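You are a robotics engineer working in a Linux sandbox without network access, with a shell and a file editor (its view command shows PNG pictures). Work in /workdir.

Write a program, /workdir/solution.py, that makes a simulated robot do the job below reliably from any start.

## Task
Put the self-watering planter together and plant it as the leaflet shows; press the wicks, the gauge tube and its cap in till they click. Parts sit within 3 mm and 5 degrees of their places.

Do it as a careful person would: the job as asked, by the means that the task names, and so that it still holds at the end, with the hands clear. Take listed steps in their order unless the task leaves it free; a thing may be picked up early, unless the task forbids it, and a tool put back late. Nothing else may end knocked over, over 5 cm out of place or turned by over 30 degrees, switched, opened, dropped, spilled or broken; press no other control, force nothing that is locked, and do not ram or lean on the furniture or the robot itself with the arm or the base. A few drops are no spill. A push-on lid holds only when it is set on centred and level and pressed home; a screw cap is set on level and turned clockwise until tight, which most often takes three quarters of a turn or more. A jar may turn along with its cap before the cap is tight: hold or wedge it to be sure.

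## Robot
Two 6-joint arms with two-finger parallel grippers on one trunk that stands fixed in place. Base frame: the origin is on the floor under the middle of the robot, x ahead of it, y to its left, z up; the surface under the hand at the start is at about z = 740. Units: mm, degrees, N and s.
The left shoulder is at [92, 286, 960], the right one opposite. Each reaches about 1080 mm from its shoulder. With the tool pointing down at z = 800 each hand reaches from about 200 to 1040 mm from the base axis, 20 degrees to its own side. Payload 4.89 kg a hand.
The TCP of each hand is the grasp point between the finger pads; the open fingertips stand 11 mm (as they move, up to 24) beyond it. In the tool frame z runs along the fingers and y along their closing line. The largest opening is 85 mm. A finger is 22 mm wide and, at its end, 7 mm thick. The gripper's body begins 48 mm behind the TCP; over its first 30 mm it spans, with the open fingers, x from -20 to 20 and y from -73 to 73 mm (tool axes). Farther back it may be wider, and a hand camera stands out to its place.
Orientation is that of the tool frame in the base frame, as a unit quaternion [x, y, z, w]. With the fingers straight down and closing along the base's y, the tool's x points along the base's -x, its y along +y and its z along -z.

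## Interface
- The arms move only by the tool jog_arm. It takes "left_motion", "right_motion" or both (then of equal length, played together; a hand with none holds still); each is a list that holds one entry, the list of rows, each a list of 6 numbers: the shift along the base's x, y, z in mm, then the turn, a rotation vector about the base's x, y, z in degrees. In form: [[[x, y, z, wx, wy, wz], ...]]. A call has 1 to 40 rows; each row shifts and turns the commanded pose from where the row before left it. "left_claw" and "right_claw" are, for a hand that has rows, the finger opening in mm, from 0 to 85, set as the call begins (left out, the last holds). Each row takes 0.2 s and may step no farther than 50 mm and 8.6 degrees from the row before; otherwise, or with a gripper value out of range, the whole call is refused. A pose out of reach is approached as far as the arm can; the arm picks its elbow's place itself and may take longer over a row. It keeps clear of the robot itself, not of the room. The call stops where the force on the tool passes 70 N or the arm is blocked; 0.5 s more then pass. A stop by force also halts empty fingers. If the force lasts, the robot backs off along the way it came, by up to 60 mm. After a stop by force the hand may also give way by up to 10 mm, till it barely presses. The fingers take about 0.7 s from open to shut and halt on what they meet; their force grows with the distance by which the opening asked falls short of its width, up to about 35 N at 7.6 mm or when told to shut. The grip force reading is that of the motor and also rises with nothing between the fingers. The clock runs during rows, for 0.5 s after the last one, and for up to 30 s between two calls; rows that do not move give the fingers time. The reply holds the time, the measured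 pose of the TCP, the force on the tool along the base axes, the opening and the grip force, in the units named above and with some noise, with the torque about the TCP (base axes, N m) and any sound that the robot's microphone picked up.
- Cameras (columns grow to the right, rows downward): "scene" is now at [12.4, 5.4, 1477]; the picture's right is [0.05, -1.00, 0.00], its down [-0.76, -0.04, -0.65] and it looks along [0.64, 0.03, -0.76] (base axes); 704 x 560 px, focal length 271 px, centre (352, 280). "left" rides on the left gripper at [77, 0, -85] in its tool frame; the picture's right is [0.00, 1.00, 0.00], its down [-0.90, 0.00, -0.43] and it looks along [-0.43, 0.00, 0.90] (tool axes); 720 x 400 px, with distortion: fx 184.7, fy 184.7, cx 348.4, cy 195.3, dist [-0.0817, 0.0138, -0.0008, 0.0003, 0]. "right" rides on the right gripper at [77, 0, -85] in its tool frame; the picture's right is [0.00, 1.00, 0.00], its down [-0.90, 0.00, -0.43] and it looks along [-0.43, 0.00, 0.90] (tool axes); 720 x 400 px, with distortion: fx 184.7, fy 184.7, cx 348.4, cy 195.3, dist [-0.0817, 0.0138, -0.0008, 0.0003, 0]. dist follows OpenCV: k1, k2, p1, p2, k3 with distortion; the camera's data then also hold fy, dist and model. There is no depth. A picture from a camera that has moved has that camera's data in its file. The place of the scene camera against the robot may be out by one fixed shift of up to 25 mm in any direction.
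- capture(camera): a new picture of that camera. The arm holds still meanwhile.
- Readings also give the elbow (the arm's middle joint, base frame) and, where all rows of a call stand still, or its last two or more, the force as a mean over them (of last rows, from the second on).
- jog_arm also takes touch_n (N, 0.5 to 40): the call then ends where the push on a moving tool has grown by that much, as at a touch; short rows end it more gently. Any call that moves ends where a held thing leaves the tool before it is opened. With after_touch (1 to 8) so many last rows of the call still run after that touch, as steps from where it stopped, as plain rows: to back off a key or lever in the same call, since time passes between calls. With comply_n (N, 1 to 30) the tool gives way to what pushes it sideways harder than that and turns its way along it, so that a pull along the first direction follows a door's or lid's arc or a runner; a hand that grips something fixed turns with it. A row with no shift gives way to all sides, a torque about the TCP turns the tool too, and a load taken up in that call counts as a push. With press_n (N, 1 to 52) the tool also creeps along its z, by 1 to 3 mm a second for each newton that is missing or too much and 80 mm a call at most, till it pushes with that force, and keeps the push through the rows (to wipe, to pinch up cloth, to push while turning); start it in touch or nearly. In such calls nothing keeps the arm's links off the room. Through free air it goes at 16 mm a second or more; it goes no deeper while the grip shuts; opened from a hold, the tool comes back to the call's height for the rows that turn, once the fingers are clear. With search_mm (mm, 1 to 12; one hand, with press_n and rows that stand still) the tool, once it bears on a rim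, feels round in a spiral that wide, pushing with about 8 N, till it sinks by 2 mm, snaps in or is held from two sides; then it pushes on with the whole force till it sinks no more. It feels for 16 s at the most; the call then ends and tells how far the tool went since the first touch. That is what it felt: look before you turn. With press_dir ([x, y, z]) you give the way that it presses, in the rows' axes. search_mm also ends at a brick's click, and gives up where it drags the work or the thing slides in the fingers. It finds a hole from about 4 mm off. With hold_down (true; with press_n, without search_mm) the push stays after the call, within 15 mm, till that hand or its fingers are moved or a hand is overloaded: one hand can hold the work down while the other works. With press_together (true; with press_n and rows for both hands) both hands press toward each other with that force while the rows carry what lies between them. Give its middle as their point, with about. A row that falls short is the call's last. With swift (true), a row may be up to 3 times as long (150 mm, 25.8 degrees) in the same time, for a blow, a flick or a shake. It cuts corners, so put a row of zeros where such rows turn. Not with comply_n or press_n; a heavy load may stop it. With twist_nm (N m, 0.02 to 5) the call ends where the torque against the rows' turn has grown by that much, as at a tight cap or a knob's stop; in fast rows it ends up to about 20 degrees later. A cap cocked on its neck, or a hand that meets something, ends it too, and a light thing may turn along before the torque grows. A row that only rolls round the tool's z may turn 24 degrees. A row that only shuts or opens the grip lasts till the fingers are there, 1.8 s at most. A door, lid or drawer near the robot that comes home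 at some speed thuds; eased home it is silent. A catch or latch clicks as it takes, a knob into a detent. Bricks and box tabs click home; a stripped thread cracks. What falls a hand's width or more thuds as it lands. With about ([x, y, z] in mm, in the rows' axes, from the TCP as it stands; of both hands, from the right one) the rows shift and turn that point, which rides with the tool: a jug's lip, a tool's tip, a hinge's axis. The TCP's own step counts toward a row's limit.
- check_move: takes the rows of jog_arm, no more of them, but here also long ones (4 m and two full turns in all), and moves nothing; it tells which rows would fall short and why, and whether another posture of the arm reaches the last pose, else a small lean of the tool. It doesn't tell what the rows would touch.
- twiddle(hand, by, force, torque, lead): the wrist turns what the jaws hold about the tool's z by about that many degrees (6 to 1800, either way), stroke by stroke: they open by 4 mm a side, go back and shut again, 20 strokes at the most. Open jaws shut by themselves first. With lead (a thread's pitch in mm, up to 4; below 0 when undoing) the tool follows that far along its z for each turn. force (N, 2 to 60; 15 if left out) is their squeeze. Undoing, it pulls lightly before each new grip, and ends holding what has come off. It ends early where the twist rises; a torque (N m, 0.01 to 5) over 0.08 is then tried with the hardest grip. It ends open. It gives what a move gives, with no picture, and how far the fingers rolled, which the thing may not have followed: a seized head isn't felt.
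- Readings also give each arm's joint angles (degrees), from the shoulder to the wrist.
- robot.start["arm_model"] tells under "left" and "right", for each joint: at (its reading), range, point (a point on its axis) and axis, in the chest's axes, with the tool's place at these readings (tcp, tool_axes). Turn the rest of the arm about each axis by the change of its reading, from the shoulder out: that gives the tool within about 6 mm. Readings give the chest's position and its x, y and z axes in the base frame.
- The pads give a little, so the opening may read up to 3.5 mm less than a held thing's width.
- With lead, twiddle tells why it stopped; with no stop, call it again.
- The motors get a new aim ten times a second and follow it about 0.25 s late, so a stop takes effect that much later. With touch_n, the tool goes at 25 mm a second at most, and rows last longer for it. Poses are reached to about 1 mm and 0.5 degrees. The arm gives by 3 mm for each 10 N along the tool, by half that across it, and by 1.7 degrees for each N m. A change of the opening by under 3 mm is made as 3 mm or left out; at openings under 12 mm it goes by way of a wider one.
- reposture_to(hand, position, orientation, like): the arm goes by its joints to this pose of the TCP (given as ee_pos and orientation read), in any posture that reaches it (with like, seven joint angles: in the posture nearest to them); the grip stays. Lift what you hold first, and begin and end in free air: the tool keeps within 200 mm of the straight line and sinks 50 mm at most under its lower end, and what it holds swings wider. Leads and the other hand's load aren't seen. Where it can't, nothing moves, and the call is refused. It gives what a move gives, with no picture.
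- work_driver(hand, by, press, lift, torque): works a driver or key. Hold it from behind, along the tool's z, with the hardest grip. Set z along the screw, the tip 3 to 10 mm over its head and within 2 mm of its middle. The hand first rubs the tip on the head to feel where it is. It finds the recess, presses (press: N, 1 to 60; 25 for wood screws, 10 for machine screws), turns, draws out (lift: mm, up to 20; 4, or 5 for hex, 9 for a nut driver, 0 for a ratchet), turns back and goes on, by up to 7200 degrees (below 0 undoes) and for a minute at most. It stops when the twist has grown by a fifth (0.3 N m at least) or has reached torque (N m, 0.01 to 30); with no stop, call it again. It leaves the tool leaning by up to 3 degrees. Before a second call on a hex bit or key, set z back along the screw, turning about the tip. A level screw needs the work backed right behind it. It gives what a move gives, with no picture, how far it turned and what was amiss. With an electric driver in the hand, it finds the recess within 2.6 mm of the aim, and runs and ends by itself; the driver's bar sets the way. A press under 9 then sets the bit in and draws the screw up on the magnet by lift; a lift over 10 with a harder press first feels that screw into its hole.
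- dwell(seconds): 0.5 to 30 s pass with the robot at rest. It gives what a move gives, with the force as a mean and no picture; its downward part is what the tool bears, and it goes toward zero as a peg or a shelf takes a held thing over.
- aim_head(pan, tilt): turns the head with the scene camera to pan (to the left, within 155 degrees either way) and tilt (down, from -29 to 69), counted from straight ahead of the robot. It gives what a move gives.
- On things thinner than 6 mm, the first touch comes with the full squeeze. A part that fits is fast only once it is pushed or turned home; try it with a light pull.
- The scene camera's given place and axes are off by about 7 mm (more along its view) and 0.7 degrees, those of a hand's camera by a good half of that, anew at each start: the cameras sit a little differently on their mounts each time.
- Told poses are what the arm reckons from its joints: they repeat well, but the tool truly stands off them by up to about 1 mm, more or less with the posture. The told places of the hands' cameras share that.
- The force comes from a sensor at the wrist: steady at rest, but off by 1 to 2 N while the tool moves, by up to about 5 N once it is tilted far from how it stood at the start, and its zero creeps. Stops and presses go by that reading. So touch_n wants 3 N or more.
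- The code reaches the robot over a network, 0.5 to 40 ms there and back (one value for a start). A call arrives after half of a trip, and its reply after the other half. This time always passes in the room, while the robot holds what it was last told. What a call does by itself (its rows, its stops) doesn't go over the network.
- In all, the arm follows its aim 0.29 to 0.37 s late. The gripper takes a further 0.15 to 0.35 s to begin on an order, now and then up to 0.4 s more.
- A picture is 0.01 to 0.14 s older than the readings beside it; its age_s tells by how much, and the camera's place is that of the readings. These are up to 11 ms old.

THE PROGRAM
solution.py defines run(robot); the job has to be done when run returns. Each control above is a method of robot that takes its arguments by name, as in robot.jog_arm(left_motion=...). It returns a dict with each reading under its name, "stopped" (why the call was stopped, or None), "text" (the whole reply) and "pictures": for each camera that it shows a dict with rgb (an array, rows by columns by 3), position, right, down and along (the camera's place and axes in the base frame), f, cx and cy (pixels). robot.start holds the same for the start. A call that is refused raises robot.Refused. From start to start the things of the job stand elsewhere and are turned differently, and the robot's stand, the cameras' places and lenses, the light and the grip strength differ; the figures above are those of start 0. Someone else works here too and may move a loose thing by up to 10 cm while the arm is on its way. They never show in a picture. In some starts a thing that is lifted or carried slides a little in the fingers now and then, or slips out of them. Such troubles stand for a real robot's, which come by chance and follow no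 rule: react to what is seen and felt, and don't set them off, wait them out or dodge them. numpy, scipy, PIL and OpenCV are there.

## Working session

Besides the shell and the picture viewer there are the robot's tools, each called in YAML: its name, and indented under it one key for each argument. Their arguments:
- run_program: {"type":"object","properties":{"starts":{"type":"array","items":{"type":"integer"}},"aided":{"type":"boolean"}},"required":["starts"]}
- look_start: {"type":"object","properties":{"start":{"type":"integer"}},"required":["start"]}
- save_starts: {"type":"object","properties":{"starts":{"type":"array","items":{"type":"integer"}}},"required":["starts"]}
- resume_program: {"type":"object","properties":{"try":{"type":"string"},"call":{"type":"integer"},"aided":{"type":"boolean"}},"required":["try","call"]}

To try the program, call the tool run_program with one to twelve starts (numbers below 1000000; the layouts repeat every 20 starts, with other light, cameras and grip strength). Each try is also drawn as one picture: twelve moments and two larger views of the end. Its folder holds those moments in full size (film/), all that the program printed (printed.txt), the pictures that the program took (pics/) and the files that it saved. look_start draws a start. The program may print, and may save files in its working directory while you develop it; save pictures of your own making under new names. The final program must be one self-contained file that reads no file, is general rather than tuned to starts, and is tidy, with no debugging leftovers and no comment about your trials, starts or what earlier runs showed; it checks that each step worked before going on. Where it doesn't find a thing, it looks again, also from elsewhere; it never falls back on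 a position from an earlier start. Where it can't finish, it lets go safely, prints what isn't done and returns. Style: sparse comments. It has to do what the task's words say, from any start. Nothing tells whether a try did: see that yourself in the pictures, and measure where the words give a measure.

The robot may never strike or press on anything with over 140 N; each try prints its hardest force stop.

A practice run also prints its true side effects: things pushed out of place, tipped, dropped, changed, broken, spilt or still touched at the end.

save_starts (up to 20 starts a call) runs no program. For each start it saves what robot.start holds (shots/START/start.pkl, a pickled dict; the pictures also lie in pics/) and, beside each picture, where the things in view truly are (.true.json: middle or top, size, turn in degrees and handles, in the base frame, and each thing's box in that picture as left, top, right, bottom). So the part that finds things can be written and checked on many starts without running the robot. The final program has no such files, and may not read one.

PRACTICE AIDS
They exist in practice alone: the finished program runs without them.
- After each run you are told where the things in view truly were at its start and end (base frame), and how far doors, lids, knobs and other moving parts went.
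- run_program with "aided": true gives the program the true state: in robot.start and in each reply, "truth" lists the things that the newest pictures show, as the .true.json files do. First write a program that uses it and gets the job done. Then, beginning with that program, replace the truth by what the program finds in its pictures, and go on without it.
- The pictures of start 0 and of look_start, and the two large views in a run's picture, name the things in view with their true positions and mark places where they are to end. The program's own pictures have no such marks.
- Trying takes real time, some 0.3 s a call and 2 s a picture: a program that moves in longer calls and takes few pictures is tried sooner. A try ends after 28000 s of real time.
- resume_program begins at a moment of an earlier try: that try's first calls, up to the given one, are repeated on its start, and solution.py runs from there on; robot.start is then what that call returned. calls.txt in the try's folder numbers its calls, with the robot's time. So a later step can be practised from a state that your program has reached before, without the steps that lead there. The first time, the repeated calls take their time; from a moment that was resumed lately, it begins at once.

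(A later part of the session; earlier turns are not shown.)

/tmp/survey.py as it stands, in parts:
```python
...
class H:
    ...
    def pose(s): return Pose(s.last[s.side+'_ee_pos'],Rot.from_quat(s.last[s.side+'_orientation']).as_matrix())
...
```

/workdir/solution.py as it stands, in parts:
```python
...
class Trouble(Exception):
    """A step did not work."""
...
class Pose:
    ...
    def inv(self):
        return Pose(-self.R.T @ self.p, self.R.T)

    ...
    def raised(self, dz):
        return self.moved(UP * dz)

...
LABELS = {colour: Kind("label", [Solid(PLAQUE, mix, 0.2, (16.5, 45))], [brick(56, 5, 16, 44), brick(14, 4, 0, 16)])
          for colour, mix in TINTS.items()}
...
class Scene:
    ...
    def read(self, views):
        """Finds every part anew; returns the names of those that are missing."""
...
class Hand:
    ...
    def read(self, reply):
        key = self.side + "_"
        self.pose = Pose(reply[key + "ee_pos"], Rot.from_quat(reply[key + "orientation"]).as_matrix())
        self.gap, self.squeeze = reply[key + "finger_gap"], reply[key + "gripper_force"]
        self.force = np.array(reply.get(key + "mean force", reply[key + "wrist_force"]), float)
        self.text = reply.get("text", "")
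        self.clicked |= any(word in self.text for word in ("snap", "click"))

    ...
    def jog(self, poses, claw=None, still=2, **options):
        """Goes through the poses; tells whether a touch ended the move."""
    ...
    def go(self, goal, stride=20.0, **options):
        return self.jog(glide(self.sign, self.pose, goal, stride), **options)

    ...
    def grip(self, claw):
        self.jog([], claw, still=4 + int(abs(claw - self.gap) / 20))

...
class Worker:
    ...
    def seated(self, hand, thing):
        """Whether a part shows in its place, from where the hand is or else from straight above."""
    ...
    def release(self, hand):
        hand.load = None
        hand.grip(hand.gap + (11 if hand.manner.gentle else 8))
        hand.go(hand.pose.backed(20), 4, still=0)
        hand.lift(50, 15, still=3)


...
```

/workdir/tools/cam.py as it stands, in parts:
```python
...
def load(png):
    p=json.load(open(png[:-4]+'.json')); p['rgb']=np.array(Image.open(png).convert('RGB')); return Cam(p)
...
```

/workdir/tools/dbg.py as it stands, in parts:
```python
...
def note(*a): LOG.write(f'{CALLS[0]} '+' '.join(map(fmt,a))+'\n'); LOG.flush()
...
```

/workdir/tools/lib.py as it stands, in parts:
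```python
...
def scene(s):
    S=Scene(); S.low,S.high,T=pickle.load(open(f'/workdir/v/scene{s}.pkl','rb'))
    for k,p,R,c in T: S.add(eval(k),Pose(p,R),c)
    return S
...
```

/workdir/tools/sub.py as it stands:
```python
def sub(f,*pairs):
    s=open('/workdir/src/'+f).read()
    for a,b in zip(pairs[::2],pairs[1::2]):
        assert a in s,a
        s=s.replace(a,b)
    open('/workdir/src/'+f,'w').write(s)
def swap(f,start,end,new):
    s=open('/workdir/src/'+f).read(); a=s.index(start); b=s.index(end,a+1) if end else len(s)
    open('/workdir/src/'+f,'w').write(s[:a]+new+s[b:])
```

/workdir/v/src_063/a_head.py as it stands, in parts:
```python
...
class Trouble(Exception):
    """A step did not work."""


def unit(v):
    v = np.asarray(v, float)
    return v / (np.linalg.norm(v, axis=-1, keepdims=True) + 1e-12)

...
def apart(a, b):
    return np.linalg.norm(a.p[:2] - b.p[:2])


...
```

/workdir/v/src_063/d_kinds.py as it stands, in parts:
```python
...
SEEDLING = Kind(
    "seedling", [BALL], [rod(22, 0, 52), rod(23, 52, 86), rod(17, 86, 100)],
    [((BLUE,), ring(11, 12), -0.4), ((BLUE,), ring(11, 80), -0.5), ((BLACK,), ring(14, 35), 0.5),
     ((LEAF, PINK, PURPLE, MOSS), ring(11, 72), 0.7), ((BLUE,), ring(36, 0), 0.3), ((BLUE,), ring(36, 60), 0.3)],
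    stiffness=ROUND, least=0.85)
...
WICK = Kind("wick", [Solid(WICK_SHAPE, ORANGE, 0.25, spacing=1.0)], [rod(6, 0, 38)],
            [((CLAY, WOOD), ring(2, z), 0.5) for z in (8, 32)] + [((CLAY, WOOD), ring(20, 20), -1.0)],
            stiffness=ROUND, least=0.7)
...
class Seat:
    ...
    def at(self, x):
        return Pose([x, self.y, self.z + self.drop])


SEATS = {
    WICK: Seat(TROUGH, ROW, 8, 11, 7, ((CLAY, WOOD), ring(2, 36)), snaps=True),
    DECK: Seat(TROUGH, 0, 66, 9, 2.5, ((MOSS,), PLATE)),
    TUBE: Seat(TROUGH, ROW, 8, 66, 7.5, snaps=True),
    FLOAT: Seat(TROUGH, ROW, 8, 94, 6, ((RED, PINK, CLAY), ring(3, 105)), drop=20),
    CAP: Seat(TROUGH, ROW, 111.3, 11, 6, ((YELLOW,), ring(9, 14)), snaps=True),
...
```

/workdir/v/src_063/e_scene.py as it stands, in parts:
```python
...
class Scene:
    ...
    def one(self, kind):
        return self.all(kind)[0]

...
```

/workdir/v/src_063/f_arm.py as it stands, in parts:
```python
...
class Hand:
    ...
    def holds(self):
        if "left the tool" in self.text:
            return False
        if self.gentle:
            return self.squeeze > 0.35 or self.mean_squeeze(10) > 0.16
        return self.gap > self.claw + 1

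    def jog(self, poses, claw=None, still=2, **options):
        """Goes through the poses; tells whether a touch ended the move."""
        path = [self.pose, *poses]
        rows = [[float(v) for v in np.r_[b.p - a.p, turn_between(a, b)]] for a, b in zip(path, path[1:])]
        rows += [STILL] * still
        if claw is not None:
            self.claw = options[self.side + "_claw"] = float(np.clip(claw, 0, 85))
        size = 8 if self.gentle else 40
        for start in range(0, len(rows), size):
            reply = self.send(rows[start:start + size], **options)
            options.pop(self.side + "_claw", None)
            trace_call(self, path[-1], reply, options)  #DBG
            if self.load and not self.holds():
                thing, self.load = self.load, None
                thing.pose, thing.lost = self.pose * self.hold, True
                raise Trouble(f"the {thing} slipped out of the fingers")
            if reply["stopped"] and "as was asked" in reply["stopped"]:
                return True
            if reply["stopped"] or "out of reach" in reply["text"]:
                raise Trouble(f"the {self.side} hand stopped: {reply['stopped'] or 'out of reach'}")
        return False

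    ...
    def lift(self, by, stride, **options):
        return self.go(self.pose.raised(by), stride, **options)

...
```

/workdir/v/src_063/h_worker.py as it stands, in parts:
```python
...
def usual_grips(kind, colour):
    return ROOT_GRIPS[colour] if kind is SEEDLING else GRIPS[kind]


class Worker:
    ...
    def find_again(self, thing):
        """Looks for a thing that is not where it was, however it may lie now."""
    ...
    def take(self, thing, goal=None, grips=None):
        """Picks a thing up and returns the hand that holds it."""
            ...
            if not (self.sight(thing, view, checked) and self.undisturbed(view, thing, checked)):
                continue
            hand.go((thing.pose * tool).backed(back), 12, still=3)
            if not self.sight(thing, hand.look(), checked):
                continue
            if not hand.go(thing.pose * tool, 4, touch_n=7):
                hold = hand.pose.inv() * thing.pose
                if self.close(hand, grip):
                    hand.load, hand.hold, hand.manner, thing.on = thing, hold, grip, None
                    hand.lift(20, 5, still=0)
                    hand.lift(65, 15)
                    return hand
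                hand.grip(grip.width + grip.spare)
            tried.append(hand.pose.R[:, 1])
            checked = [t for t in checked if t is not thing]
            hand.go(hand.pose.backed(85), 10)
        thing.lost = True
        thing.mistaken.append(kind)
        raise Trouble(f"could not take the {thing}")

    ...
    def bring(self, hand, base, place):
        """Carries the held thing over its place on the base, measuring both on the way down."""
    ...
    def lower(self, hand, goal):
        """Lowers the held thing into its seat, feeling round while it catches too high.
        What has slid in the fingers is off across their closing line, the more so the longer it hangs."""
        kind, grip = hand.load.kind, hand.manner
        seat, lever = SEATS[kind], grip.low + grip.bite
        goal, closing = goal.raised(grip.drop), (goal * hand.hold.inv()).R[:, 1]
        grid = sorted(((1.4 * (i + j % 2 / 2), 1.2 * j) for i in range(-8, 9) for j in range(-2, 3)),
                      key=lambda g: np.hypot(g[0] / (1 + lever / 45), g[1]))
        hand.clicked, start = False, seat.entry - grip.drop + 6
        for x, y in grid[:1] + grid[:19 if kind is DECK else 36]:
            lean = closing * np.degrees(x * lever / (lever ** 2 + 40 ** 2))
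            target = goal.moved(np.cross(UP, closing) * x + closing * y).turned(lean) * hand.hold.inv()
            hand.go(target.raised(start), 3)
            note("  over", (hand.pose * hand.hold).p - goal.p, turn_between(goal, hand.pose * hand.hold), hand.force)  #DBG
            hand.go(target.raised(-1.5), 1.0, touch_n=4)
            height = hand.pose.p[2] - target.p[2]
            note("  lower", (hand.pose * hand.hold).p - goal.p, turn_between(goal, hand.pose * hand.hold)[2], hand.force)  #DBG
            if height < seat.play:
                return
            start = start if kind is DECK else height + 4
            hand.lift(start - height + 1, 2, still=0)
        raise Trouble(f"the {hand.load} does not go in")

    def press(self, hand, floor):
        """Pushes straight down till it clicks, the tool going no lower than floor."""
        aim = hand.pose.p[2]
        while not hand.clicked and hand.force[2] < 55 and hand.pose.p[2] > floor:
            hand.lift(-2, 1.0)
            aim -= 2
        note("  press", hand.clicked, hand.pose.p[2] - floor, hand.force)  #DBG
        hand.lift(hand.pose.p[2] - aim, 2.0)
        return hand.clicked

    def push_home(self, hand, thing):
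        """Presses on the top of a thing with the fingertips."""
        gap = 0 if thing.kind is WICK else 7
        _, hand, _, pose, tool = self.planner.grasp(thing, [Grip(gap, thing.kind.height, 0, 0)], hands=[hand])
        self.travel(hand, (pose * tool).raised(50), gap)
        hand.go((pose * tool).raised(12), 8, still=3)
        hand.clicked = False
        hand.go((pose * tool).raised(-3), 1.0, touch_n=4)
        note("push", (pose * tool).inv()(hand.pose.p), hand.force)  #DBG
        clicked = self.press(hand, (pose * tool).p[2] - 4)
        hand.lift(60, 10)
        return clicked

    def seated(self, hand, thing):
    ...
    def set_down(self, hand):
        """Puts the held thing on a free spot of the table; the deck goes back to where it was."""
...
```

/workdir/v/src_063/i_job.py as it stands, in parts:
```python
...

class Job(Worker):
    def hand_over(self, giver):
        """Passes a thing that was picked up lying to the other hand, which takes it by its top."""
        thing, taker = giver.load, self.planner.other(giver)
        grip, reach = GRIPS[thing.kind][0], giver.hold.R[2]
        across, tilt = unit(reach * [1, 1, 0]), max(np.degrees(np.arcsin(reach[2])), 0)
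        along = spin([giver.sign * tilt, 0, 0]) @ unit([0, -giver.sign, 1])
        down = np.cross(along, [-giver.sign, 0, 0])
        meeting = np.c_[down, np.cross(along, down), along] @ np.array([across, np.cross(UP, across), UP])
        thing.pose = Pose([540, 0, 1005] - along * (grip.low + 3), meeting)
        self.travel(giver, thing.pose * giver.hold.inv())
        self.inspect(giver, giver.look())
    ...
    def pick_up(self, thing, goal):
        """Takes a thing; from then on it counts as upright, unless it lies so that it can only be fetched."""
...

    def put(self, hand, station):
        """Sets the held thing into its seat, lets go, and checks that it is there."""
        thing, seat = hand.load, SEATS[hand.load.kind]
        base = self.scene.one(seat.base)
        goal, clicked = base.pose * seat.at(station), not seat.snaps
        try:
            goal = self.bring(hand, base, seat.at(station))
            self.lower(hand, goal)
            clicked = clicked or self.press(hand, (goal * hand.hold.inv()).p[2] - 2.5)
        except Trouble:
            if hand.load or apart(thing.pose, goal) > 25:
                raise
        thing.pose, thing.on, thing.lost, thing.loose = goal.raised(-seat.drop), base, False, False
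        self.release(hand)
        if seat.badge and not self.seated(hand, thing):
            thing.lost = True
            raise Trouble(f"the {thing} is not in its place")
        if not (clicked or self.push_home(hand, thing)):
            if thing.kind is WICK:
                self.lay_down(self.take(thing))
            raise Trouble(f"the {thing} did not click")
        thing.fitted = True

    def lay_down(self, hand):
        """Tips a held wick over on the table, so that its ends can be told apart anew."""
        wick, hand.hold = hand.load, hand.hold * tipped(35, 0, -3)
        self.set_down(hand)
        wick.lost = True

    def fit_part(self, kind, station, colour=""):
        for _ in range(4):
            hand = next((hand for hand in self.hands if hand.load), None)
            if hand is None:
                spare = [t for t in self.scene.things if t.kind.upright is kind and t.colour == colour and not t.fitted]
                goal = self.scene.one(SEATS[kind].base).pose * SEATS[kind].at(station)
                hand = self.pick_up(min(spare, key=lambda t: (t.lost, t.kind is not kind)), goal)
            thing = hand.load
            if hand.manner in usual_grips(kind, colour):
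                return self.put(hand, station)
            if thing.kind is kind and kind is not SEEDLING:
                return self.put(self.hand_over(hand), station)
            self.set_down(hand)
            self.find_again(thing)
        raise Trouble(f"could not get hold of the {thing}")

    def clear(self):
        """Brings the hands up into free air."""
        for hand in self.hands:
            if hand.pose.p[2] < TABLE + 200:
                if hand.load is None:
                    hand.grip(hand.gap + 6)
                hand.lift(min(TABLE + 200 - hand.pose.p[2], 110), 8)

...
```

```bash
cd /workdir && export OMP_NUM_THREADS=1 && grep -v '^[0-9]* ~' runs/063_start162/log.txt | grep -B7 -A4 'TROUBLE' | cut -c1-130; echo ----; grep -v '^[0-9]* ~' runs/063_start173/log.txt | sed -n '/== purple seedling/,/== white seedling/p' | grep -v ' see ' | cut -c1-130; echo ---; grep -v '^[0-9]* ~' runs/063_start174/log.txt | grep -B4 -A5 'TROUBLE' | cut -c1-130
```

```text
175   see wick q 0.83 by [-0.2 -0.1 0.0] 0.17
175   taper 1.38 45.00
175 take wick [883.6 398.7 740.0] left score 13.56 yaw [0.0 0.0 -0.0] -3.41
177   see wick q 0.96 by [-0.1 0.0 0.0] -0.33
179   see wick q 0.00 by [-0.0 -0.0 0.0] -0.00
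185 found again wick 1 None [969.7 371.7 740.0] [883.5 398.8 740.0] 0.13 0.00
185 take wick [969.7 371.7 740.0] left score -99.00 yaw [0.0 0.0 -0.0] 176.39
185 TROUBLE no way to take the wick
189   see wick q 0.91 by [0.2 -0.2 0.0] 0.38
191   see wick q 0.88 by [0.1 -0.2 0.0] 0.10
191   taper 1.31 45.00
191 take wick [970.0 371.3 740.0] left score 12.15 yaw [0.0 0.0 -0.0] -3.13
----
492 == purple seedling
492 take purple seedling [407.2 -78.7 740.0] right score 11.63 yaw [0.0 0.0 -0.0] 30.00
503   too wide 43.80 44.80
505 take purple seedling [407.9 -78.6 740.0] right score 11.60 yaw [0.0 0.0 -0.0] -0.00
516   too wide 43.80 44.00
518 take purple seedling [407.2 -78.1 740.0] right score 11.60 yaw [0.0 -0.0 0.0] 60.00
541   cradle 43.05 42.80 0.62
553 bring purple seedling score 12.40 [0.2 -0.3 0.0] 44.75
554    ! None heard: thud
564 TROUBLE the purple seedling slipped out of the fingers
570 found again purple seedling 1 None [343.8 -63.3 740.0] [538.9 -20.0 901.6] 125.11 0.00
570 take purple seedling [343.8 -63.3 740.0] left score 6.89 yaw [-1.0 -25.0 0.0] -2.32
602   cradle 42.05 42.00 0.58
613 TROUBLE the purple seedling slipped out of the fingers
622 found again purple seedling 1 None [343.0 -63.6 740.0] [343.6 -62.6 767.3] -0.09 0.00
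622 take purple seedling [343.0 -63.6 740.0] left score 6.89 yaw [-1.0 -25.0 0.0] -2.21
658   cradle 41.55 41.70 1.22
676 found again purple seedling 0 None [548.1 319.0 740.0] [548.0 320.0 740.0] -180.00 0.00
676 take purple seedling [548.1 319.0 740.0] left score 11.61 yaw [-0.0 -0.0 0.0] -0.00
689   too wide 43.55 44.00
691 take purple seedling [547.7 319.0 740.0] left score 11.59 yaw [-0.0 -0.0 0.0] 30.00
702   too wide 43.80 44.80
704 take purple seedling [547.9 320.4 740.0] left score 11.58 yaw [-0.0 -0.0 0.0] -30.00
739   cradle 42.05 42.30 1.50
741 bring purple seedling score 12.41 [-0.4 0.1 0.0] -45.02
745   held purple seedling q 0.81 [-0.2 0.2 -0.1] [-0.0 -0.7 -0.0] gap 42.30
748   held purple seedling q 0.20 [-0.5 0.1 -0.1] [-0.0 -0.7 -0.0] gap 42.30
750   over [0.6 -0.3 45.6] [-0.0 -0.0 -0.3] [-0.2 0.4 -0.8]
757   lower [0.7 0.1 -2.0] 0.19 [0.0 0.8 1.2]
762 == white seedling
---
360   see basket q 0.91 by [-0.3 0.2 -0.0] 0.00
362   gap 58.10 force [0.1 0.3 0.9]
364 bring basket score 9.46 [0.1 -0.1 0.0] 44.93
365    ! stopped in row 8 (left hand): the held thing left the tool; the commanded pose is now the measured one heard: thud, thud 
365 TROUBLE the basket slipped out of the fingers
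371 found again basket 1 None [646.1 478.3 740.0] [683.3 327.6 929.0] -70.89 0.00
371 take basket [618.6 280.3 740.0] left score 8.79 yaw [-0.0 0.0 0.0] -30.00
373   see basket q 0.81 by [-0.1 0.1 -0.0] 0.00
375   see basket q 0.74 by [0.3 -0.1 -0.0] 0.00
377   gap 57.10 force [-0.1 0.0 0.9]
```

```bash
cd /workdir && cat src/g_plan.py
```

```text
# ---------------------------------------------------------------- grasps and ways

AROUND = range(0, 360, 15)
LEANING = (0, 12, -12, 22, -22, 32, -32, 42, -42)


class Grip:
    """A way to hold a thing: the pads reach down to low and cross its axis bite above their tips.
    Held so, it has to be let go at drop above its seat."""

    def __init__(self, width, low, bite, spare, claw=0.0, at=(0, 0), yaws=(0, 180), tilts=LEANING, cost=0.0,
                 gentle=False, drop=0.0):
        self.width, self.low, self.bite, self.spare = width, low, bite, spare
        self.claw, self.at, self.yaws, self.tilts, self.cost = claw, at, yaws, tilts, cost
        self.gentle, self.drop = gentle, drop

    def tool(self, yaw=0, tilt=0):
        """The tool's pose in the thing's frame."""
        aim = flat(0, 0, yaw, 0) * tool_pose([0, 0, 0], 0, [0, -tilt, 0])
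        slant = np.radians(abs(tilt))
        crossing = np.r_[self.at, self.low + self.bite * np.cos(slant) + 11 * np.sin(slant)]
        shift = aim.R[:, 0] * np.sign(tilt) * min(abs(tilt) / 6, 6)
        return aim.moved(crossing - aim.z * (tip_reach(self.width) - self.bite) + shift * [1, 1, 0])


def spins(kind, pose):
    """The poses that are as good as the given one."""
    return [pose * flat(0, 0, yaw - pose.yaw, 0) for yaw in AROUND] if kind.stiffness is ROUND else [pose]


class Planner:
    def __init__(self, scene, hands):
        self.scene, self.hands = scene, hands

    def other(self, hand):
        return self.hands[hand is self.hands[0]]

    def room(self, hand, pose, gap=None, skip=(), cargo=None, enough=14.0, partner=None):
        """The least clearance of an arm at a pose, or -99 if it can't get there."""
        if not Posture(hand.sign, pose).ok:
            return -99.0
        balls = hand.balls(pose, gap, cargo)
        other = self.other(hand)
        mine, theirs = balls[balls[:, 3] > 0], other.balls(partner or other.home, 85)
        mine, theirs = (np.vstack([b[b[:, 3] > 0], np.r_[p([0, 0, -35]), 70]])
                        for b, p in ((mine, pose), (theirs, partner or other.home)))
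        between = np.linalg.norm(mine[:, None, :3] - theirs[:, :3], axis=2) - mine[:, 3:] - theirs[:, 3]
        return min(self.scene.clearance(balls, skip, enough), between.min() - 10)

    def rate(self, hand, pose, gaps, skip, headroom=90, approach=()):
        """Higher where there is more room round the hand; far below 0 where it would touch."""
        if not Posture(hand.sign, pose.raised(headroom)).ok:
            return -99.0
        tight = min(self.room(hand, pose, gap, skip) for gap in gaps)
        if tight > 0 and pose.z[2] > -0.99:
            tight = min([tight] + [self.room(hand, pose.backed(d), gaps[-1], skip, enough=22) - 8 for d in approach])
        room = self.room(hand, pose.raised(9), gaps[-1], skip) if 0 < tight < 14 else tight
        return room - 10 * max(1 - tight, 0) - abs(Posture(hand.sign, pose).roll) / 90

    def placing(self, hand, thing, grip, hold, goal):
        """The best of the goal's equal poses for a thing held so, with its rating. A label reads from both sides."""
        gaps, headroom = [grip.width + 7], max(SEATS[thing.kind].entry + 35, 70)
        goals = [(0, g) for g in spins(thing.kind, goal)] + [(40, half_turn(goal))] * (thing.kind in LABELS.values())
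        return max(((self.rate(hand, g.raised(grip.drop) * hold.inv(), gaps, [thing], headroom) - cost, g)
                    for cost, g in goals), key=lambda r: r[0])

    def grasp(self, thing, grips, goal=None, hands=None, tried=()):
        """The best rating, hand, grip, pose of the thing, and tool pose in its frame.
        Closing lines that were tried in vain count for less."""
        best = (-np.inf,)
        poses = spins(thing.kind, thing.pose)
        ways = [(grip.cost + abs(tilt) / 4, grip, tilt) for grip in grips for tilt in grip.tilts]
        for cost, grip, tilt in sorted(ways, key=lambda w: w[0]):
            gaps = (grip.width, grip.width + grip.spare)
            for hand in hands or self.hands:
                bonus = min(hand.sign * thing.pose.p[1] / 200, 0) - cost
                for yaw in grip.yaws if len(poses) == 1 else (0,):
                    if best[0] < 13 + bonus:
                        tool = grip.tool(yaw, tilt)
                        score, pose = max(((self.rate(hand, p * tool, gaps, [thing], approach=(50, 95))
                                            - sum(6 for line in tried if abs(line @ (p * tool).R[:, 1]) > 0.93), p)
                                           for p in poses), key=lambda r: r[0])
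                        if goal and score + bonus > best[0]:
                            later = self.placing(hand, thing, grip, tool.inv(), goal)[0]
                            score = min(score, later) + 0.1 * (max(score, later) - 14)
                        best = max(best, (score + bonus, hand, grip, pose, tool), key=lambda o: o[0])
        return best

    def overhead(self, hand, point, lowest, gap, first_yaw=0):
        """Costs, hand and poses that put the camera straight over a point, as low as there is room."""
        for yaw in range(first_yaw, 360, 30):
            for height in (lowest, lowest + 25, lowest + 55, lowest + 85):
                tool = tool_pose(point + UP * height, yaw)
                tool = tool.moved((tool.p - tool(hand.mount.p)) * [1, 1, 0])
                if all(self.room(hand, p, gap, enough=16) > 15 for p in (tool, tool.at_height(point[2] + 145))):
                    yield height + abs(Posture(hand.sign, tool).roll) / 10 - hand.sign * point[1] / 10, hand, tool
                    break

    def free_spot(self, hand, thing):
        """A pose on the table with much room round it, where the held thing can be laid down."""
        grid = box(np.arange(self.scene.low[0] + 90, 800, 15), np.arange(-250, 500, 15), [TABLE])
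        room = np.min([t.distance(grid + UP * z) - z / 2 for t in self.scene.things if t is not thing
                       for z in (5, 40, 70)], 0)
        worth = np.minimum(room, 70) - abs(grid[:, 1] - 200 * hand.sign) / 60 - abs(grid[:, 0] - 550) / 30
        best = (0, None)
        for spot in grid[np.argsort(-worth)][:400:4]:
            for pose in (flat(*spot[:2], yaw) for yaw in AROUND):
                score = self.rate(hand, pose.raised(6) * hand.hold.inv(), [hand.gap + 12], [thing])
                best = max(best, (score, pose), key=lambda r: r[0])
            if best[0] > 9:
                break
        if best[1] is None:
            raise Trouble("no free spot on the table")
        return best[1]

    def way(self, hand, goal, stride):
        """Poses that lead to the goal through free air."""
        start, load = hand.pose, hand.load
        cargo = hand.hold(load.kind.cloud) if load else None

        def room(pose):
            return self.room(hand, pose, None, [load], cargo, 25.0, self.other(hand).pose)

        def drawn_in(pose, by):
            inward = unit((np.array([60, 420 * hand.sign, 0]) - pose.p) * [1, 1, 0])
            return pose.moved(inward * by * (pose.p[0] > 600))

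        ends = [(room(end), end) for end in (start, goal)]
        best = (-np.inf, None)
        top = max(start.p[2], goal.p[2])
        ways = [[]] + [[drawn_in(p, back).at_height(top + up) for p in (start, goal)]
                       for up, back in ((0, 0), (40, 0), (80, 0), (30, 60), (70, 80), (120, 60), (60, 170), (130, 170))]
        middle = Pose([560, 150 * hand.sign, 1040], start.R if hand.gentle else tool_pose([0, 0, 0]).R)
        ways += [[w[0], middle, w[1]] for w in ways[1:]]
        for stops in ways:
            stops = [start] + stops + [goal]
            path = [p for a, b in zip(stops, stops[1:]) for p in glide(hand.sign, a, b, 16, hand.gentle)]
            slack = np.inf
            for pose in path:
                wanted = min(25, *(r - 2 + np.linalg.norm(pose.p - end.p) / 8 for r, end in ends))
                slack = min(slack, room(pose) - wanted)
                if slack <= best[0]:
                    break
            if slack > best[0]:
                best = (slack, stops)
            if slack >= 0:
                break
        if best[0] < -15 or ends[1][0] < -50:
            raise Trouble(f"no free way for the {hand.side} hand")
        stops = best[1]
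        return [p for a, b in zip(stops, stops[1:]) for p in glide(hand.sign, a, b, stride, hand.gentle)]
```

```bash
cd /workdir && export OMP_NUM_THREADS=1 && cat > /tmp/e3.py <<'E'
exec(open('tools/sub.py').read())
sub('i_job.py','''        self.release(hand)
        if seat.badge and not self.seated(hand, thing):
            thing.lost = True
            raise Trouble(f"the {thing} is not in its place")
''','''        dropped = hand.load is None
        self.release(hand)
        if seat.badge and not self.seated(hand, thing):
            thing.lost = True
            raise Trouble(f"the {thing} is not in its place")
        if dropped and thing.kind in LABELS.values():
            raise Trouble(f"the {thing} dropped into its slot and may stand askew")
''')
E
python /tmp/e3.py; cat >> tools/dbg.py <<'E'

def inject_lower(items):
    """Lets the named things fall from a height over their seats."""
    real=Worker.lower; left=dict(items)
    def lower(self,hand,goal):
        t=hand.load
        if str(t) in left:
            hand.go((goal*hand.hold.inv()).raised(left.pop(str(t))+hand.manner.drop),2)
            hand.load=None; t.pose,t.lost=hand.pose*hand.hold,True
            with suppress(Trouble): hand.grip(hand.gap+10)
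            with suppress(Trouble): hand.jog([],still=4)
            if not hand.manner.gentle: hand.claw=hand.gap
            note('INJECT',t,t.pose.p); raise Trouble('injected')
        return real(self,hand,goal)
    Worker.lower=lower
E
python tools/build.py && echo "inject_lower({'wick':13,'gauge tube':40,'float':40,'cap':12,'basket':30,'purple seedling':30,'green label':7,'pink label':12,'white label':3})" >> solution.py
```

```text
(no output)
```

run_program:
  starts: [181,185]
  aided: true

```text
start 181: the program ran to its end; ended at 684 s after 368 calls; force stops 0; side effects: none; picture: runs/064_start181/film.png
truly, at the start (base frame, mm): stoneware trough middle [579.0, 26.0, 777.0], turned 138.0 degrees; planter deck middle [834.0, 11.0, 752.0], turned -89.0 degrees; gauge float middle [824.0, 350.0, 799.0], turned 180.0 degrees; mesh basket middle [552.0, 279.0, 762.0], turned -99.0 degrees; green shamrock seedling middle [681.0, -241.0, 790.0], turned 86.0 degrees; green plant label middle [826.0, -370.0, 769.0], turned -99.0 degrees; mesh basket middle [456.0, 348.0, 762.0], turned 67.0 degrees; pink cyclamen seedling middle [1016.0, -333.0, 792.0], turned -82.0 degrees; pink plant label middle [869.0, -377.0, 769.0], turned -99.0 degrees; mesh basket middle [725.0, 246.0, 762.0], turned 170.0 degrees; purple shamrock seedling middle [636.0, -346.0, 790.0], turned 161.0 degrees; purple plant label middle [882.0, -298.0, 769.0], turned -99.0 degrees; mesh basket middle [720.0, 386.0, 762.0], turned -152.0 degrees; white cyclamen seedling middle [486.0, -359.0, 792.0], turned -142.0 degrees; white plant label middle [838.0, -291.0, 769.0], turned -99.0 degrees; clay wick middle [875.0, 424.0, 764.0], turned 180.0 degrees
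truly, at the end (base frame, mm): stoneware trough middle [622.0, -112.0, 777.0], turned 141.0 degrees; planter deck middle [622.0, -112.0, 818.0], turned 141.0 degrees; gauge float middle [824.0, 350.0, 799.0], turned 180.0 degrees; mesh basket middle [552.0, 279.0, 762.0], turned -99.0 degrees; green shamrock seedling middle [609.0, -249.0, 762.0], turned 78.0 degrees; green plant label middle [844.0, -398.0, 769.0], turned -120.0 degrees; mesh basket middle [456.0, 348.0, 762.0], turned 67.0 degrees; pink cyclamen seedling middle [1016.0, -333.0, 792.0], turned -82.0 degrees; pink plant label middle [882.0, -420.0, 769.0], turned -120.0 degrees; mesh basket middle [725.0, 246.0, 762.0], turned 170.0 degrees; purple shamrock seedling middle [636.0, -346.0, 790.0], turned 161.0 degrees; purple plant label middle [922.0, -352.0, 769.0], turned -120.0 degrees; mesh basket middle [720.0, 386.0, 762.0], turned -152.0 degrees; white cyclamen seedling middle [486.0, -359.0, 792.0], turned -142.0 degrees; white plant label middle [885.0, -329.0, 769.0], turned -120.0 degrees; clay wick middle [607.0, -116.0, 767.0], turned 75.0 degrees
Trouble: the left hand stopped: stopped in row 3 (left hand): the held thing left the tool; the commanded pose is now the measured one.
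Trouble: the gauge tube slipped out of the fingers.
Trouble: the gauge tube is not to be found.
Not done: tube, float, cap, basket 1, basket 2, basket 3, basket 4, green seedling, pink seedling, purple seedling, white seedling, green label, pink label, purple label, white label

start 185: the program ran to its end; ended at 1440 s after 811 calls; force stops 0; side effects: none; picture: runs/064_start185/film.png
truly, at the start (base frame, mm): stoneware trough middle [658.0, -10.0, 777.0], turned -89.0 degrees; planter deck middle [787.0, -30.0, 752.0], turned -90.0 degrees; gauge float middle [775.0, 295.0, 799.0], turned 180.0 degrees; mesh basket middle [625.0, 243.0, 762.0], turned -3.0 degrees; green shamrock seedling middle [520.0, -133.0, 790.0], turned -120.0 degrees; green plant label middle [802.0, -381.0, 769.0], turned -82.0 degrees; mesh basket middle [479.0, 306.0, 762.0], turned 168.0 degrees; pink cyclamen seedling middle [634.0, -322.0, 792.0], turned 68.0 degrees; pink plant label middle [846.0, -374.0, 769.0], turned -82.0 degrees; mesh basket middle [915.0, 284.0, 762.0], turned -165.0 degrees; purple shamrock seedling middle [435.0, -359.0, 790.0], turned -50.0 degrees; purple plant label middle [834.0, -295.0, 769.0], turned -82.0 degrees; mesh basket middle [491.0, 3.0, 762.0], turned 17.0 degrees; white cyclamen seedling middle [700.0, -395.0, 792.0], turned -166.0 degrees; white plant label middle [791.0, -301.0, 769.0], turned -82.0 degrees; clay wick middle [825.0, 370.0, 764.0], turned 180.0 degrees
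truly, at the end (base frame, mm): stoneware trough middle [658.0, -10.0, 777.0], turned -89.0 degrees; planter deck middle [659.0, -11.0, 818.0], turned -89.0 degrees; mesh basket middle [670.0, -19.0, 805.0], turned -110.0 degrees; green shamrock seedling middle [666.0, 129.0, 837.0], turned -105.0 degrees; green plant label middle [615.0, 126.0, 839.0], turned -88.0 degrees; mesh basket middle [669.0, 53.0, 805.0], turned -147.0 degrees; pink cyclamen seedling middle [669.0, 55.0, 839.0], turned 111.0 degrees; pink plant label middle [617.0, 52.0, 839.0], turned -88.0 degrees; mesh basket middle [667.0, 127.0, 805.0], turned -178.0 degrees; purple shamrock seedling middle [669.0, -17.0, 837.0], turned 14.0 degrees; purple plant label middle [619.0, -22.0, 839.0], turned -89.0 degrees; mesh basket middle [673.0, -93.0, 805.0], turned 32.0 degrees; white cyclamen seedling middle [672.0, -92.0, 839.0], turned -149.0 degrees; white plant label middle [621.0, -95.0, 839.0], turned -89.0 degrees; gauge cap middle [674.0, -159.0, 860.0], turned 149.0 degrees
Trouble: the green label dropped into its slot and may stand askew.
Trouble: the pink label dropped into its slot and may stand askew.
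Trouble: the white label dropped into its slot and may stand askew.
```

```bash
cd /workdir && export OMP_NUM_THREADS=1 && grep -v '^[0-9]* ~' runs/064_start181/log.txt | sed -n '/== deck/,$p' | cut -c1-150 | head -70
```

```text
238 == deck
238 take deck [834.5 11.4 740.0] left score 12.82 yaw [0.0 -0.0 0.0] 0.98
241   see deck q 0.78 by [-0.3 0.6 -0.0] 0.02
243   see deck q 0.77 by [0.0 0.1 0.0] 0.02
245   gap 19.80 force [0.4 -0.4 -0.4]
247 bring deck score 12.84 [-0.4 0.2 0.0] -131.35
249   held deck q 0.81 [0.2 0.5 0.1] [0.5 0.0 0.1] gap 19.80
249   see trough q 0.81 by [-0.2 0.6 -0.0] 0.09
251   held deck q 0.74 [0.0 -0.1 0.2] [-0.1 0.0 0.0] gap 19.80
251   see trough q 0.84 by [0.1 0.0 -0.0] -0.07
253   held deck q 0.79 [0.0 0.0 -0.1] [-0.0 -0.0 -0.0] gap 19.80
253   see trough q 0.64 by [-0.1 -0.0 -0.0] -0.03
255   over [-0.1 0.1 14.9] [-0.1 -0.1 0.1] [0.7 -0.1 -2.4]
256    ! stopped in row 18 (left hand): the force on the tool changed by as much as was asked; the commanded pose now lies on the row's line, as far a
256   lower [-0.0 -0.0 0.4] 0.19 [0.6 -0.3 -2.5]
260 == tube
260 take gauge tube [824.5 409.5 745.0] left score 13.92 yaw [-0.0 -0.0 0.0] 15.00
262   see parts rack q 0.99 by [0.1 0.5 0.0] -0.02
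264   see parts rack q 0.95 by [-0.1 0.1 0.0] -0.05
266   gap 22.70 force [0.5 -0.8 0.5]
268 bring gauge tube score 13.92 [0.1 0.2 -0.0] -15.00
270   held gauge tube q 0.07 [0.0 -0.1 -0.0] [0.0 0.1 -0.0] gap 22.70
270   see trough q 0.97 by [-0.3 -0.1 -0.0] 0.14
272   held gauge tube q 0.01 [0.0 0.0 -0.0] [-0.0 0.0 -0.0] gap 22.70
272   see trough q 0.93 by [-0.1 0.3 -0.0] 0.03
276 INJECT gauge tube [459.3 116.5 788.5]
282    ! stopped in row 15 (left hand): the force on the tool changed by as much as was asked; the commanded pose now lies on the row's line, as far a
282 push [-0.5 -0.1 -2.2] [0.4 -0.1 1.0]
288    ! None heard: snap
288   press True 3.78 [-2.5 1.3 26.7]
290    ! stopped in row 3 (left hand): the held thing left the tool; the commanded pose is now the measured one stopped in row 3 (left hand): the held
290 TROUBLE the left hand stopped: stopped in row 3 (left hand): the held thing left the tool; the commanded pose is now the measured one
292 take gauge tube [458.8 116.7 748.0] left score 13.92 yaw [0.0 0.0 -0.0] -15.00
294   see trough q 0.90 by [0.6 0.3 0.0] 0.08
296   see trough q 0.70 by [-0.1 -0.4 0.0] 0.03
298   gap 22.70 force [-0.2 -1.2 0.5]
300 bring gauge tube score 13.92 [-0.0 0.0 0.0] -14.92
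302    T off trough [579.5 26.0 777.5] [-10.5 15.0 83.5] tilt 26
302    T off deck [579.5 26.0 818.5] [7.5 9.0 79.5] tilt 26
302   held gauge tube q 0.01 [0.0 -0.0 -0.0] [0.0 0.0 -0.0] gap 23.00
302   see trough q 0.29 by [0.2 0.2 -0.0] 0.18
304    T off trough [579.7 26.3 777.5] [-22.7 12.7 57.5] tilt 17
304    T off deck [579.7 26.3 818.5] [-10.7 8.7 55.5] tilt 17
304   held gauge tube q 0.00 [-0.0 -0.0 -0.0] [0.0 -0.0 -0.0] gap 22.70
304   see trough q 0.04 by [0.1 0.1 0.0] -0.01
306    T off trough [579.7 26.3 777.5] [48.3 -35.3 96.5] tilt 32
306    T off deck [579.7 26.3 818.5] [66.3 -49.3 90.5] tilt 32
308    T off trough [579.7 26.3 777.5] [134.3 -37.3 98.5] tilt 31
308    T off deck [579.7 26.3 818.5] [152.3 -50.3 91.5] tilt 31
310    T off trough [579.7 26.3 777.5] [76.3 -110.3 97.5] tilt 31
310    T off deck [579.7 26.3 818.5] [95.3 -121.3 90.5] tilt 31
312    T off trough [579.7 26.3 777.5] [-51.7 -15.3 96.5] tilt 31
312    T off deck [579.7 26.3 818.5] [-34.7 -29.3 89.5] tilt 31
314    T off trough [579.7 26.3 777.5] [30.3 -26.3 97.5] tilt 33
314    T off deck [579.7 26.3 818.5] [46.3 -42.3 90.5] tilt 33
314    T off wick [675.5 -73.8 767.0] [0.5 -15.2 25.0] tilt 33
316    T off trough [579.7 26.3 777.5] [-44.7 -86.3 99.5] tilt 32
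316    T off deck [579.7 26.3 818.5] [-26.7 -100.3 93.5] tilt 32
318    T off trough [579.7 26.3 777.5] [61.3 60.7 98.5] tilt 33
318    T off deck [579.7 26.3 818.5] [82.3 49.7 90.5] tilt 33
320    T off trough [579.7 26.3 777.5] [115.3 99.7 102.5] tilt 40
320    T off deck [579.7 26.3 818.5] [139.3 85.7 92.5] tilt 40
322    T off trough [579.7 26.3 777.5] [105.3 -26.3 95.5] tilt 30
322    T off deck [579.7 26.3 818.5] [120.3 -42.3 89.5] tilt 30
324    T off trough [579.7 26.3 777.5] [114.3 -180.3 89.5] tilt 30
324    T off deck [579.7 26.3 818.5] [131.3 -193.3 83.5] tilt 30
324    T off green seedling [681.4 -241.2 791.0] [-0.4 -5.8 -0.0] tilt 0
326    T off trough [579.7 26.3 777.5] [202.3 -186.3 88.5] tilt 29
326    T off deck [579.7 26.3 818.5] [215.3 -203.3 83.5] tilt 29
326    T off white label [838.4 -291.7 769.0] [43.6 -34.3 0.0] tilt 0
```

View /workdir/runs/064_start181/film.png

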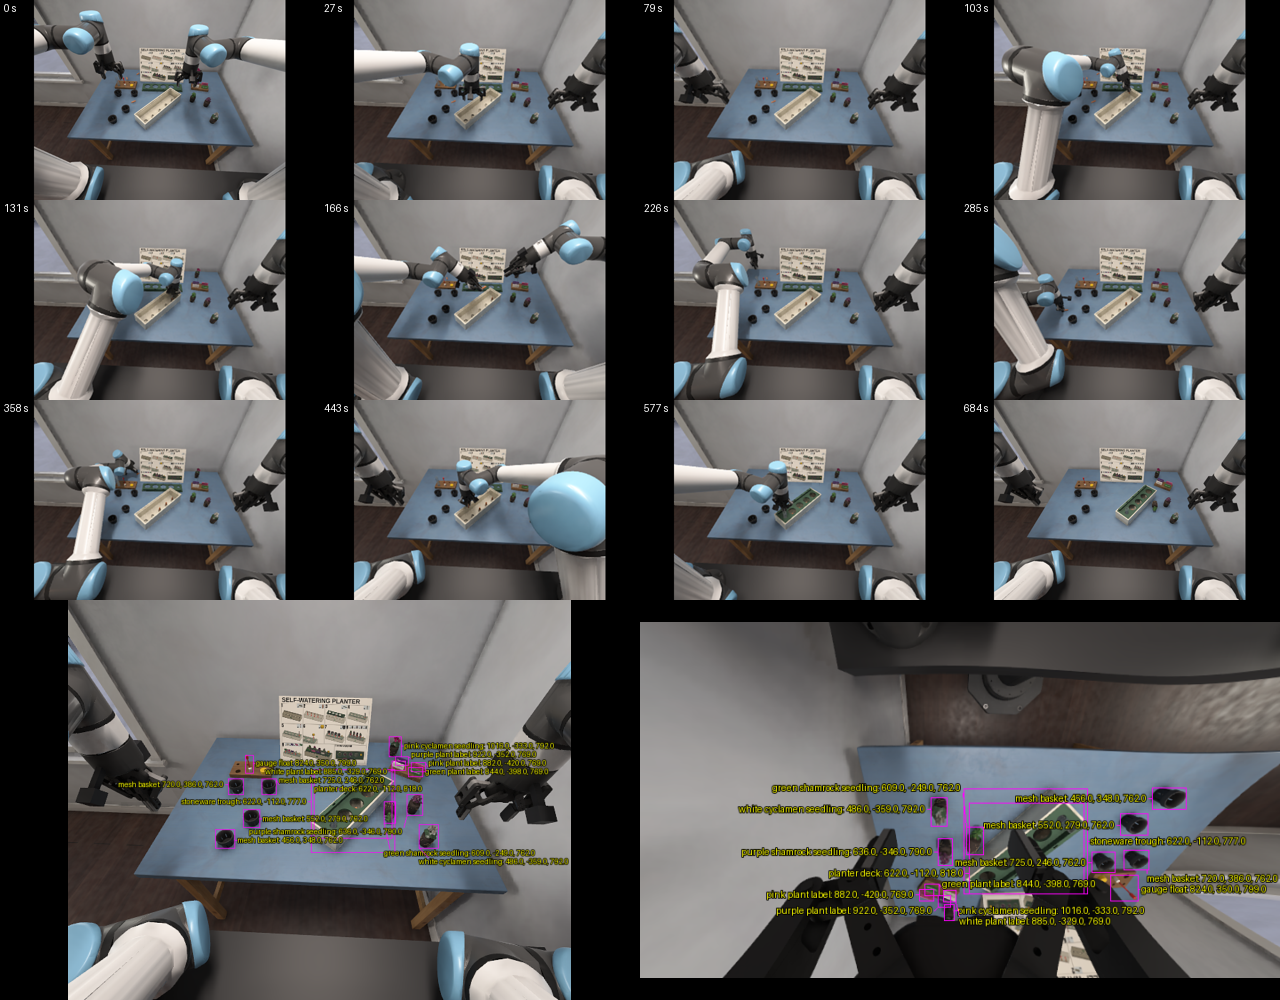

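```bash
cd /workdir && export OMP_NUM_THREADS=1 && cat > /tmp/e4.py <<'E'
exec(open('tools/sub.py').read())
swap('i_job.py','    def put(self, hand, station):','    def lay_down(','''    def put(self, hand, station):
        """Sets the held thing into its seat and lets go."""
        thing, seat = hand.load, SEATS[hand.load.kind]
        base = self.scene.one(seat.base)
        goal, hand.clicked = base.pose * seat.at(station), False
        try:
            goal = self.bring(hand, base, seat.at(station))
            self.lower(hand, goal)
            if seat.snaps:
                self.press(hand, (goal * hand.hold.inv()).p[2] - 2.5)
        except Trouble:
            if not hand.clicked and (hand.load or apart(thing.pose, goal) > 25):
                raise
        thing.pose, thing.on, thing.lost, thing.loose = goal.raised(-seat.drop), base, False, False
        self.unchecked = (hand, thing, hand.load is None)
        self.release(hand)

    def confirm(self, hand, thing, dropped):
        """Checks that a part that was let go has clicked or shows in its place."""
        seat = SEATS[thing.kind]
        there = seat.snaps and hand.clicked or not seat.badge or self.seated(hand, thing)
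        if there and seat.snaps and not hand.clicked:
            self.push_home(hand, thing)
        self.unchecked = None
        if not there:
            thing.lost = True
            raise Trouble(f"the {thing} is not in its place")
        if seat.snaps and not hand.clicked:
            if thing.kind is WICK:
                self.lay_down(self.take(thing))
            raise Trouble(f"the {thing} did not click")
        if dropped and thing.kind in LABELS.values():
            raise Trouble(f"the {thing} dropped into its slot and may stand askew")
        thing.fitted = True

''')
swap('i_job.py','    def fit_part(','    def clear(','''    def get_hold(self, kind, station, colour):
        """Returns a hand that holds a part of the kind the way it is put in."""
        for _ in range(4):
            hand = next((hand for hand in self.hands if hand.load), None)
            if hand is None:
                spare = [t for t in self.scene.things if t.kind.upright is kind and t.colour == colour and not t.fitted]
                goal = self.scene.one(SEATS[kind].base).pose * SEATS[kind].at(station)
                hand = self.pick_up(min(spare, key=lambda t: (t.on is None or t.loose or t.slot, t.lost, t.kind is not kind)), goal)
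            thing = hand.load
            if hand.manner in usual_grips(kind, colour):
                return hand
            if thing.kind is kind and kind is not SEEDLING:
                return self.hand_over(hand)
            self.set_down(hand)
            self.find_again(thing)
        raise Trouble(f"could not get hold of the {thing}")

    def fit_part(self, kind, station, colour=""):
        if self.unchecked is None:
            self.put(self.get_hold(kind, station, colour), station)
        self.confirm(*self.unchecked)

'''.replace('(t.on is None or t.loose or t.slot, t.lost, t.kind is not kind)','(t.lost, t.kind is not kind)'))
sub('i_job.py','''class Job(Worker):
''','''class Job(Worker):
    unchecked = None

''')
sub('h_worker.py','''        hand.clicked, start = False, seat.entry - grip.drop + 6
''','''        start = seat.entry - grip.drop + 6
''','''        hand.lift(hand.pose.p[2] - aim, 2.0)
        return hand.clicked
''','''        hand.lift(hand.pose.p[2] - aim, 2.0)
''','''        hand.clicked = False
        hand.go((pose * tool).raised(-3)''','''        hand.go((pose * tool).raised(-3)''','''        clicked = self.press(hand, (pose * tool).p[2] - 4)
        hand.lift(60, 10)
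        return clicked
''','''        self.press(hand, (pose * tool).p[2] - 4)
        hand.lift(60, 10)
''','''                    hand.load, hand.hold, hand.manner, thing.on = thing, hold, grip, None
                    hand.lift(20, 5, still=0)
                    hand.lift(65, 15)
                    return hand
''','''                    hand.load, hand.hold, hand.manner = thing, hold, grip
                    if not hand.lift(20, 5, still=0, touch_n=9):
                        thing.on = None
                        hand.lift(65, 15)
                        return hand
                    note("  stuck", hand.force)  #DBG
                    hand.load = None
                    hand.go(thing.pose * tool, 2)
''')
sub('f_arm.py','''            if reply["stopped"] and "as was asked" in reply["stopped"]:
''','''            if "left the tool" in self.text:
                passed = np.argmin([np.linalg.norm(pose.p - self.pose.p) for pose in path])
                return self.jog(path[passed + 1:], still=2, **options)
            if reply["stopped"] and "as was asked" in reply["stopped"]:
''')
E
python /tmp/e4.py; grep -n "clicked" src/*.py | cut -c1-140; grep -h -o 'heard: .*' runs/06[234]*/log.txt | tr ',' '\n' | sed 's/heard: //; s/^ //; s/ stopped.*//' | sort | uniq -c | sort -rn | head
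```

```text
src/f_arm.py:74:        self.clicked = False
src/f_arm.py:85:        self.clicked |= any(word in self.text for word in ("snap", "click"))
src/h_worker.py:284:        while not hand.clicked and hand.force[2] < 55 and hand.pose.p[2] > floor:
src/h_worker.py:287:        note("  press", hand.clicked, hand.pose.p[2] - floor, hand.force)  #DBG
src/i_job.py:54:        goal, hand.clicked = base.pose * seat.at(station), False
src/i_job.py:61:            if not hand.clicked and (hand.load or apart(thing.pose, goal) > 25):
src/i_job.py:68:        """Checks that a part that was let go has clicked or shows in its place."""
src/i_job.py:70:        there = seat.snaps and hand.clicked or not seat.badge or self.seated(hand, thing)
src/i_job.py:71:        if there and seat.snaps and not hand.clicked:
src/i_job.py:77:        if seat.snaps and not hand.clicked:
     96 snap
      4 thud
```

```bash
cd /workdir && export OMP_NUM_THREADS=1 && grep -E '^(298|299|300|301|303|305|307) ~ l' runs/064_start181/log.txt | cut -c1-130; cat > /tmp/e5.py <<'E'
exec(open('tools/sub.py').read())
sub('a_head.py','''    """A step did not work."""
''','''    """A step did not work."""


class Stuck(Trouble):
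    """A thing does not give way to a light pull."""
''')
sub('h_worker.py','''                    if not hand.lift(20, 5, still=0, touch_n=9):
                        thing.on = None
                        hand.lift(65, 15)
                        return hand
                    note("  stuck", hand.force)  #DBG
                    hand.load = None
                    hand.go(thing.pose * tool, 2)
''','''                    if hand.lift(20, 4, still=0, touch_n=8):
                        note("  stuck", hand.force)  #DBG
                        hand.go(thing.pose * tool, 2)
                        self.release(hand)
                        raise Stuck(f"the {thing} does not come free")
                    thing.on = None
                    hand.lift(65, 15)
                    return hand
''')
sub('i_job.py','''        there = seat.snaps and hand.clicked or not seat.badge or self.seated(hand, thing)
''','''        there = (seat.snaps and hand.clicked) or not seat.badge or self.seated(hand, thing)
''','''            if thing.kind is WICK:
                self.lay_down(self.take(thing))
            raise Trouble(f"the {thing} did not click")
''','''            with suppress(Stuck):
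                hand = self.take(thing)
                if thing.kind is WICK:
                    self.lay_down(hand)
                raise Trouble(f"the {thing} did not click")
''','''"""Checks that a part that was let go has clicked or shows in its place."""''','''"""Checks that a part that was let go shows in its place, and has clicked or holds fast if it should."""''')
E
python /tmp/e5.py; cat >> tools/dbg.py <<'E'

def inject_deaf(names):
    """Forgets the click of the named things once."""
    real=Job.confirm; left=list(names)
    def confirm(self,hand,thing,dropped):
        if str(thing) in left: left.remove(str(thing)); hand.clicked=False; note('INJECT deaf',thing)
        return real(self,hand,thing,dropped)
    Job.confirm=confirm
E
python tools/build.py && echo "inject_lower({'wick':13,'gauge tube':40,'float':40,'basket':30,'purple seedling':30,'pink label':12}); inject_deaf(['cap'])" >> solution.py
```

```text
298 ~ l [459.0 116.4 862.4] err [-0.1 -0.2 0.0] [0.0 0.0 0.0] F [-0.2 -1.2 0.5] gap 22.70 29.30 t 590.50
299 ~ l [460.4 116.9 881.0] err [1.4 0.5 -1.4] [0.6 0.0 -0.1] F [4.8 -2.8 -13.2] gap 22.70 28.50 t 592.20
300 ~ l [460.1 117.1 946.6] err [-0.3 0.2 0.6] [0.3 0.2 0.1] F [3.0 -1.4 -14.4] gap 23.00 28.80 t 594.30
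301 ~ l [489.9 118.3 1004.0] err [-0.8 -0.2 0.6] [0.1 0.1 -0.1] F [2.0 -1.5 -15.0] gap 23.00 29.20 t 596.20
303 ~ l [457.8 117.4 961.2] err [-1.2 0.9 2.8] [-0.8 -0.6 -0.4] F [-5.5 2.5 -6.0] gap 22.70 28.80 t 599.80
305 ~ l [555.8 44.5 1030.4] err [0.0 0.1 0.4] [0.9 0.3 1.1] F [-3.9 2.5 -6.8] gap 22.70 29.20 t 602.30
307 ~ l [660.0 65.6 1030.6] err [0.1 -0.3 0.6] [-1.0 0.2 -1.3] F [-4.7 2.5 -4.5] gap 22.10 29.10 t 604.50
```

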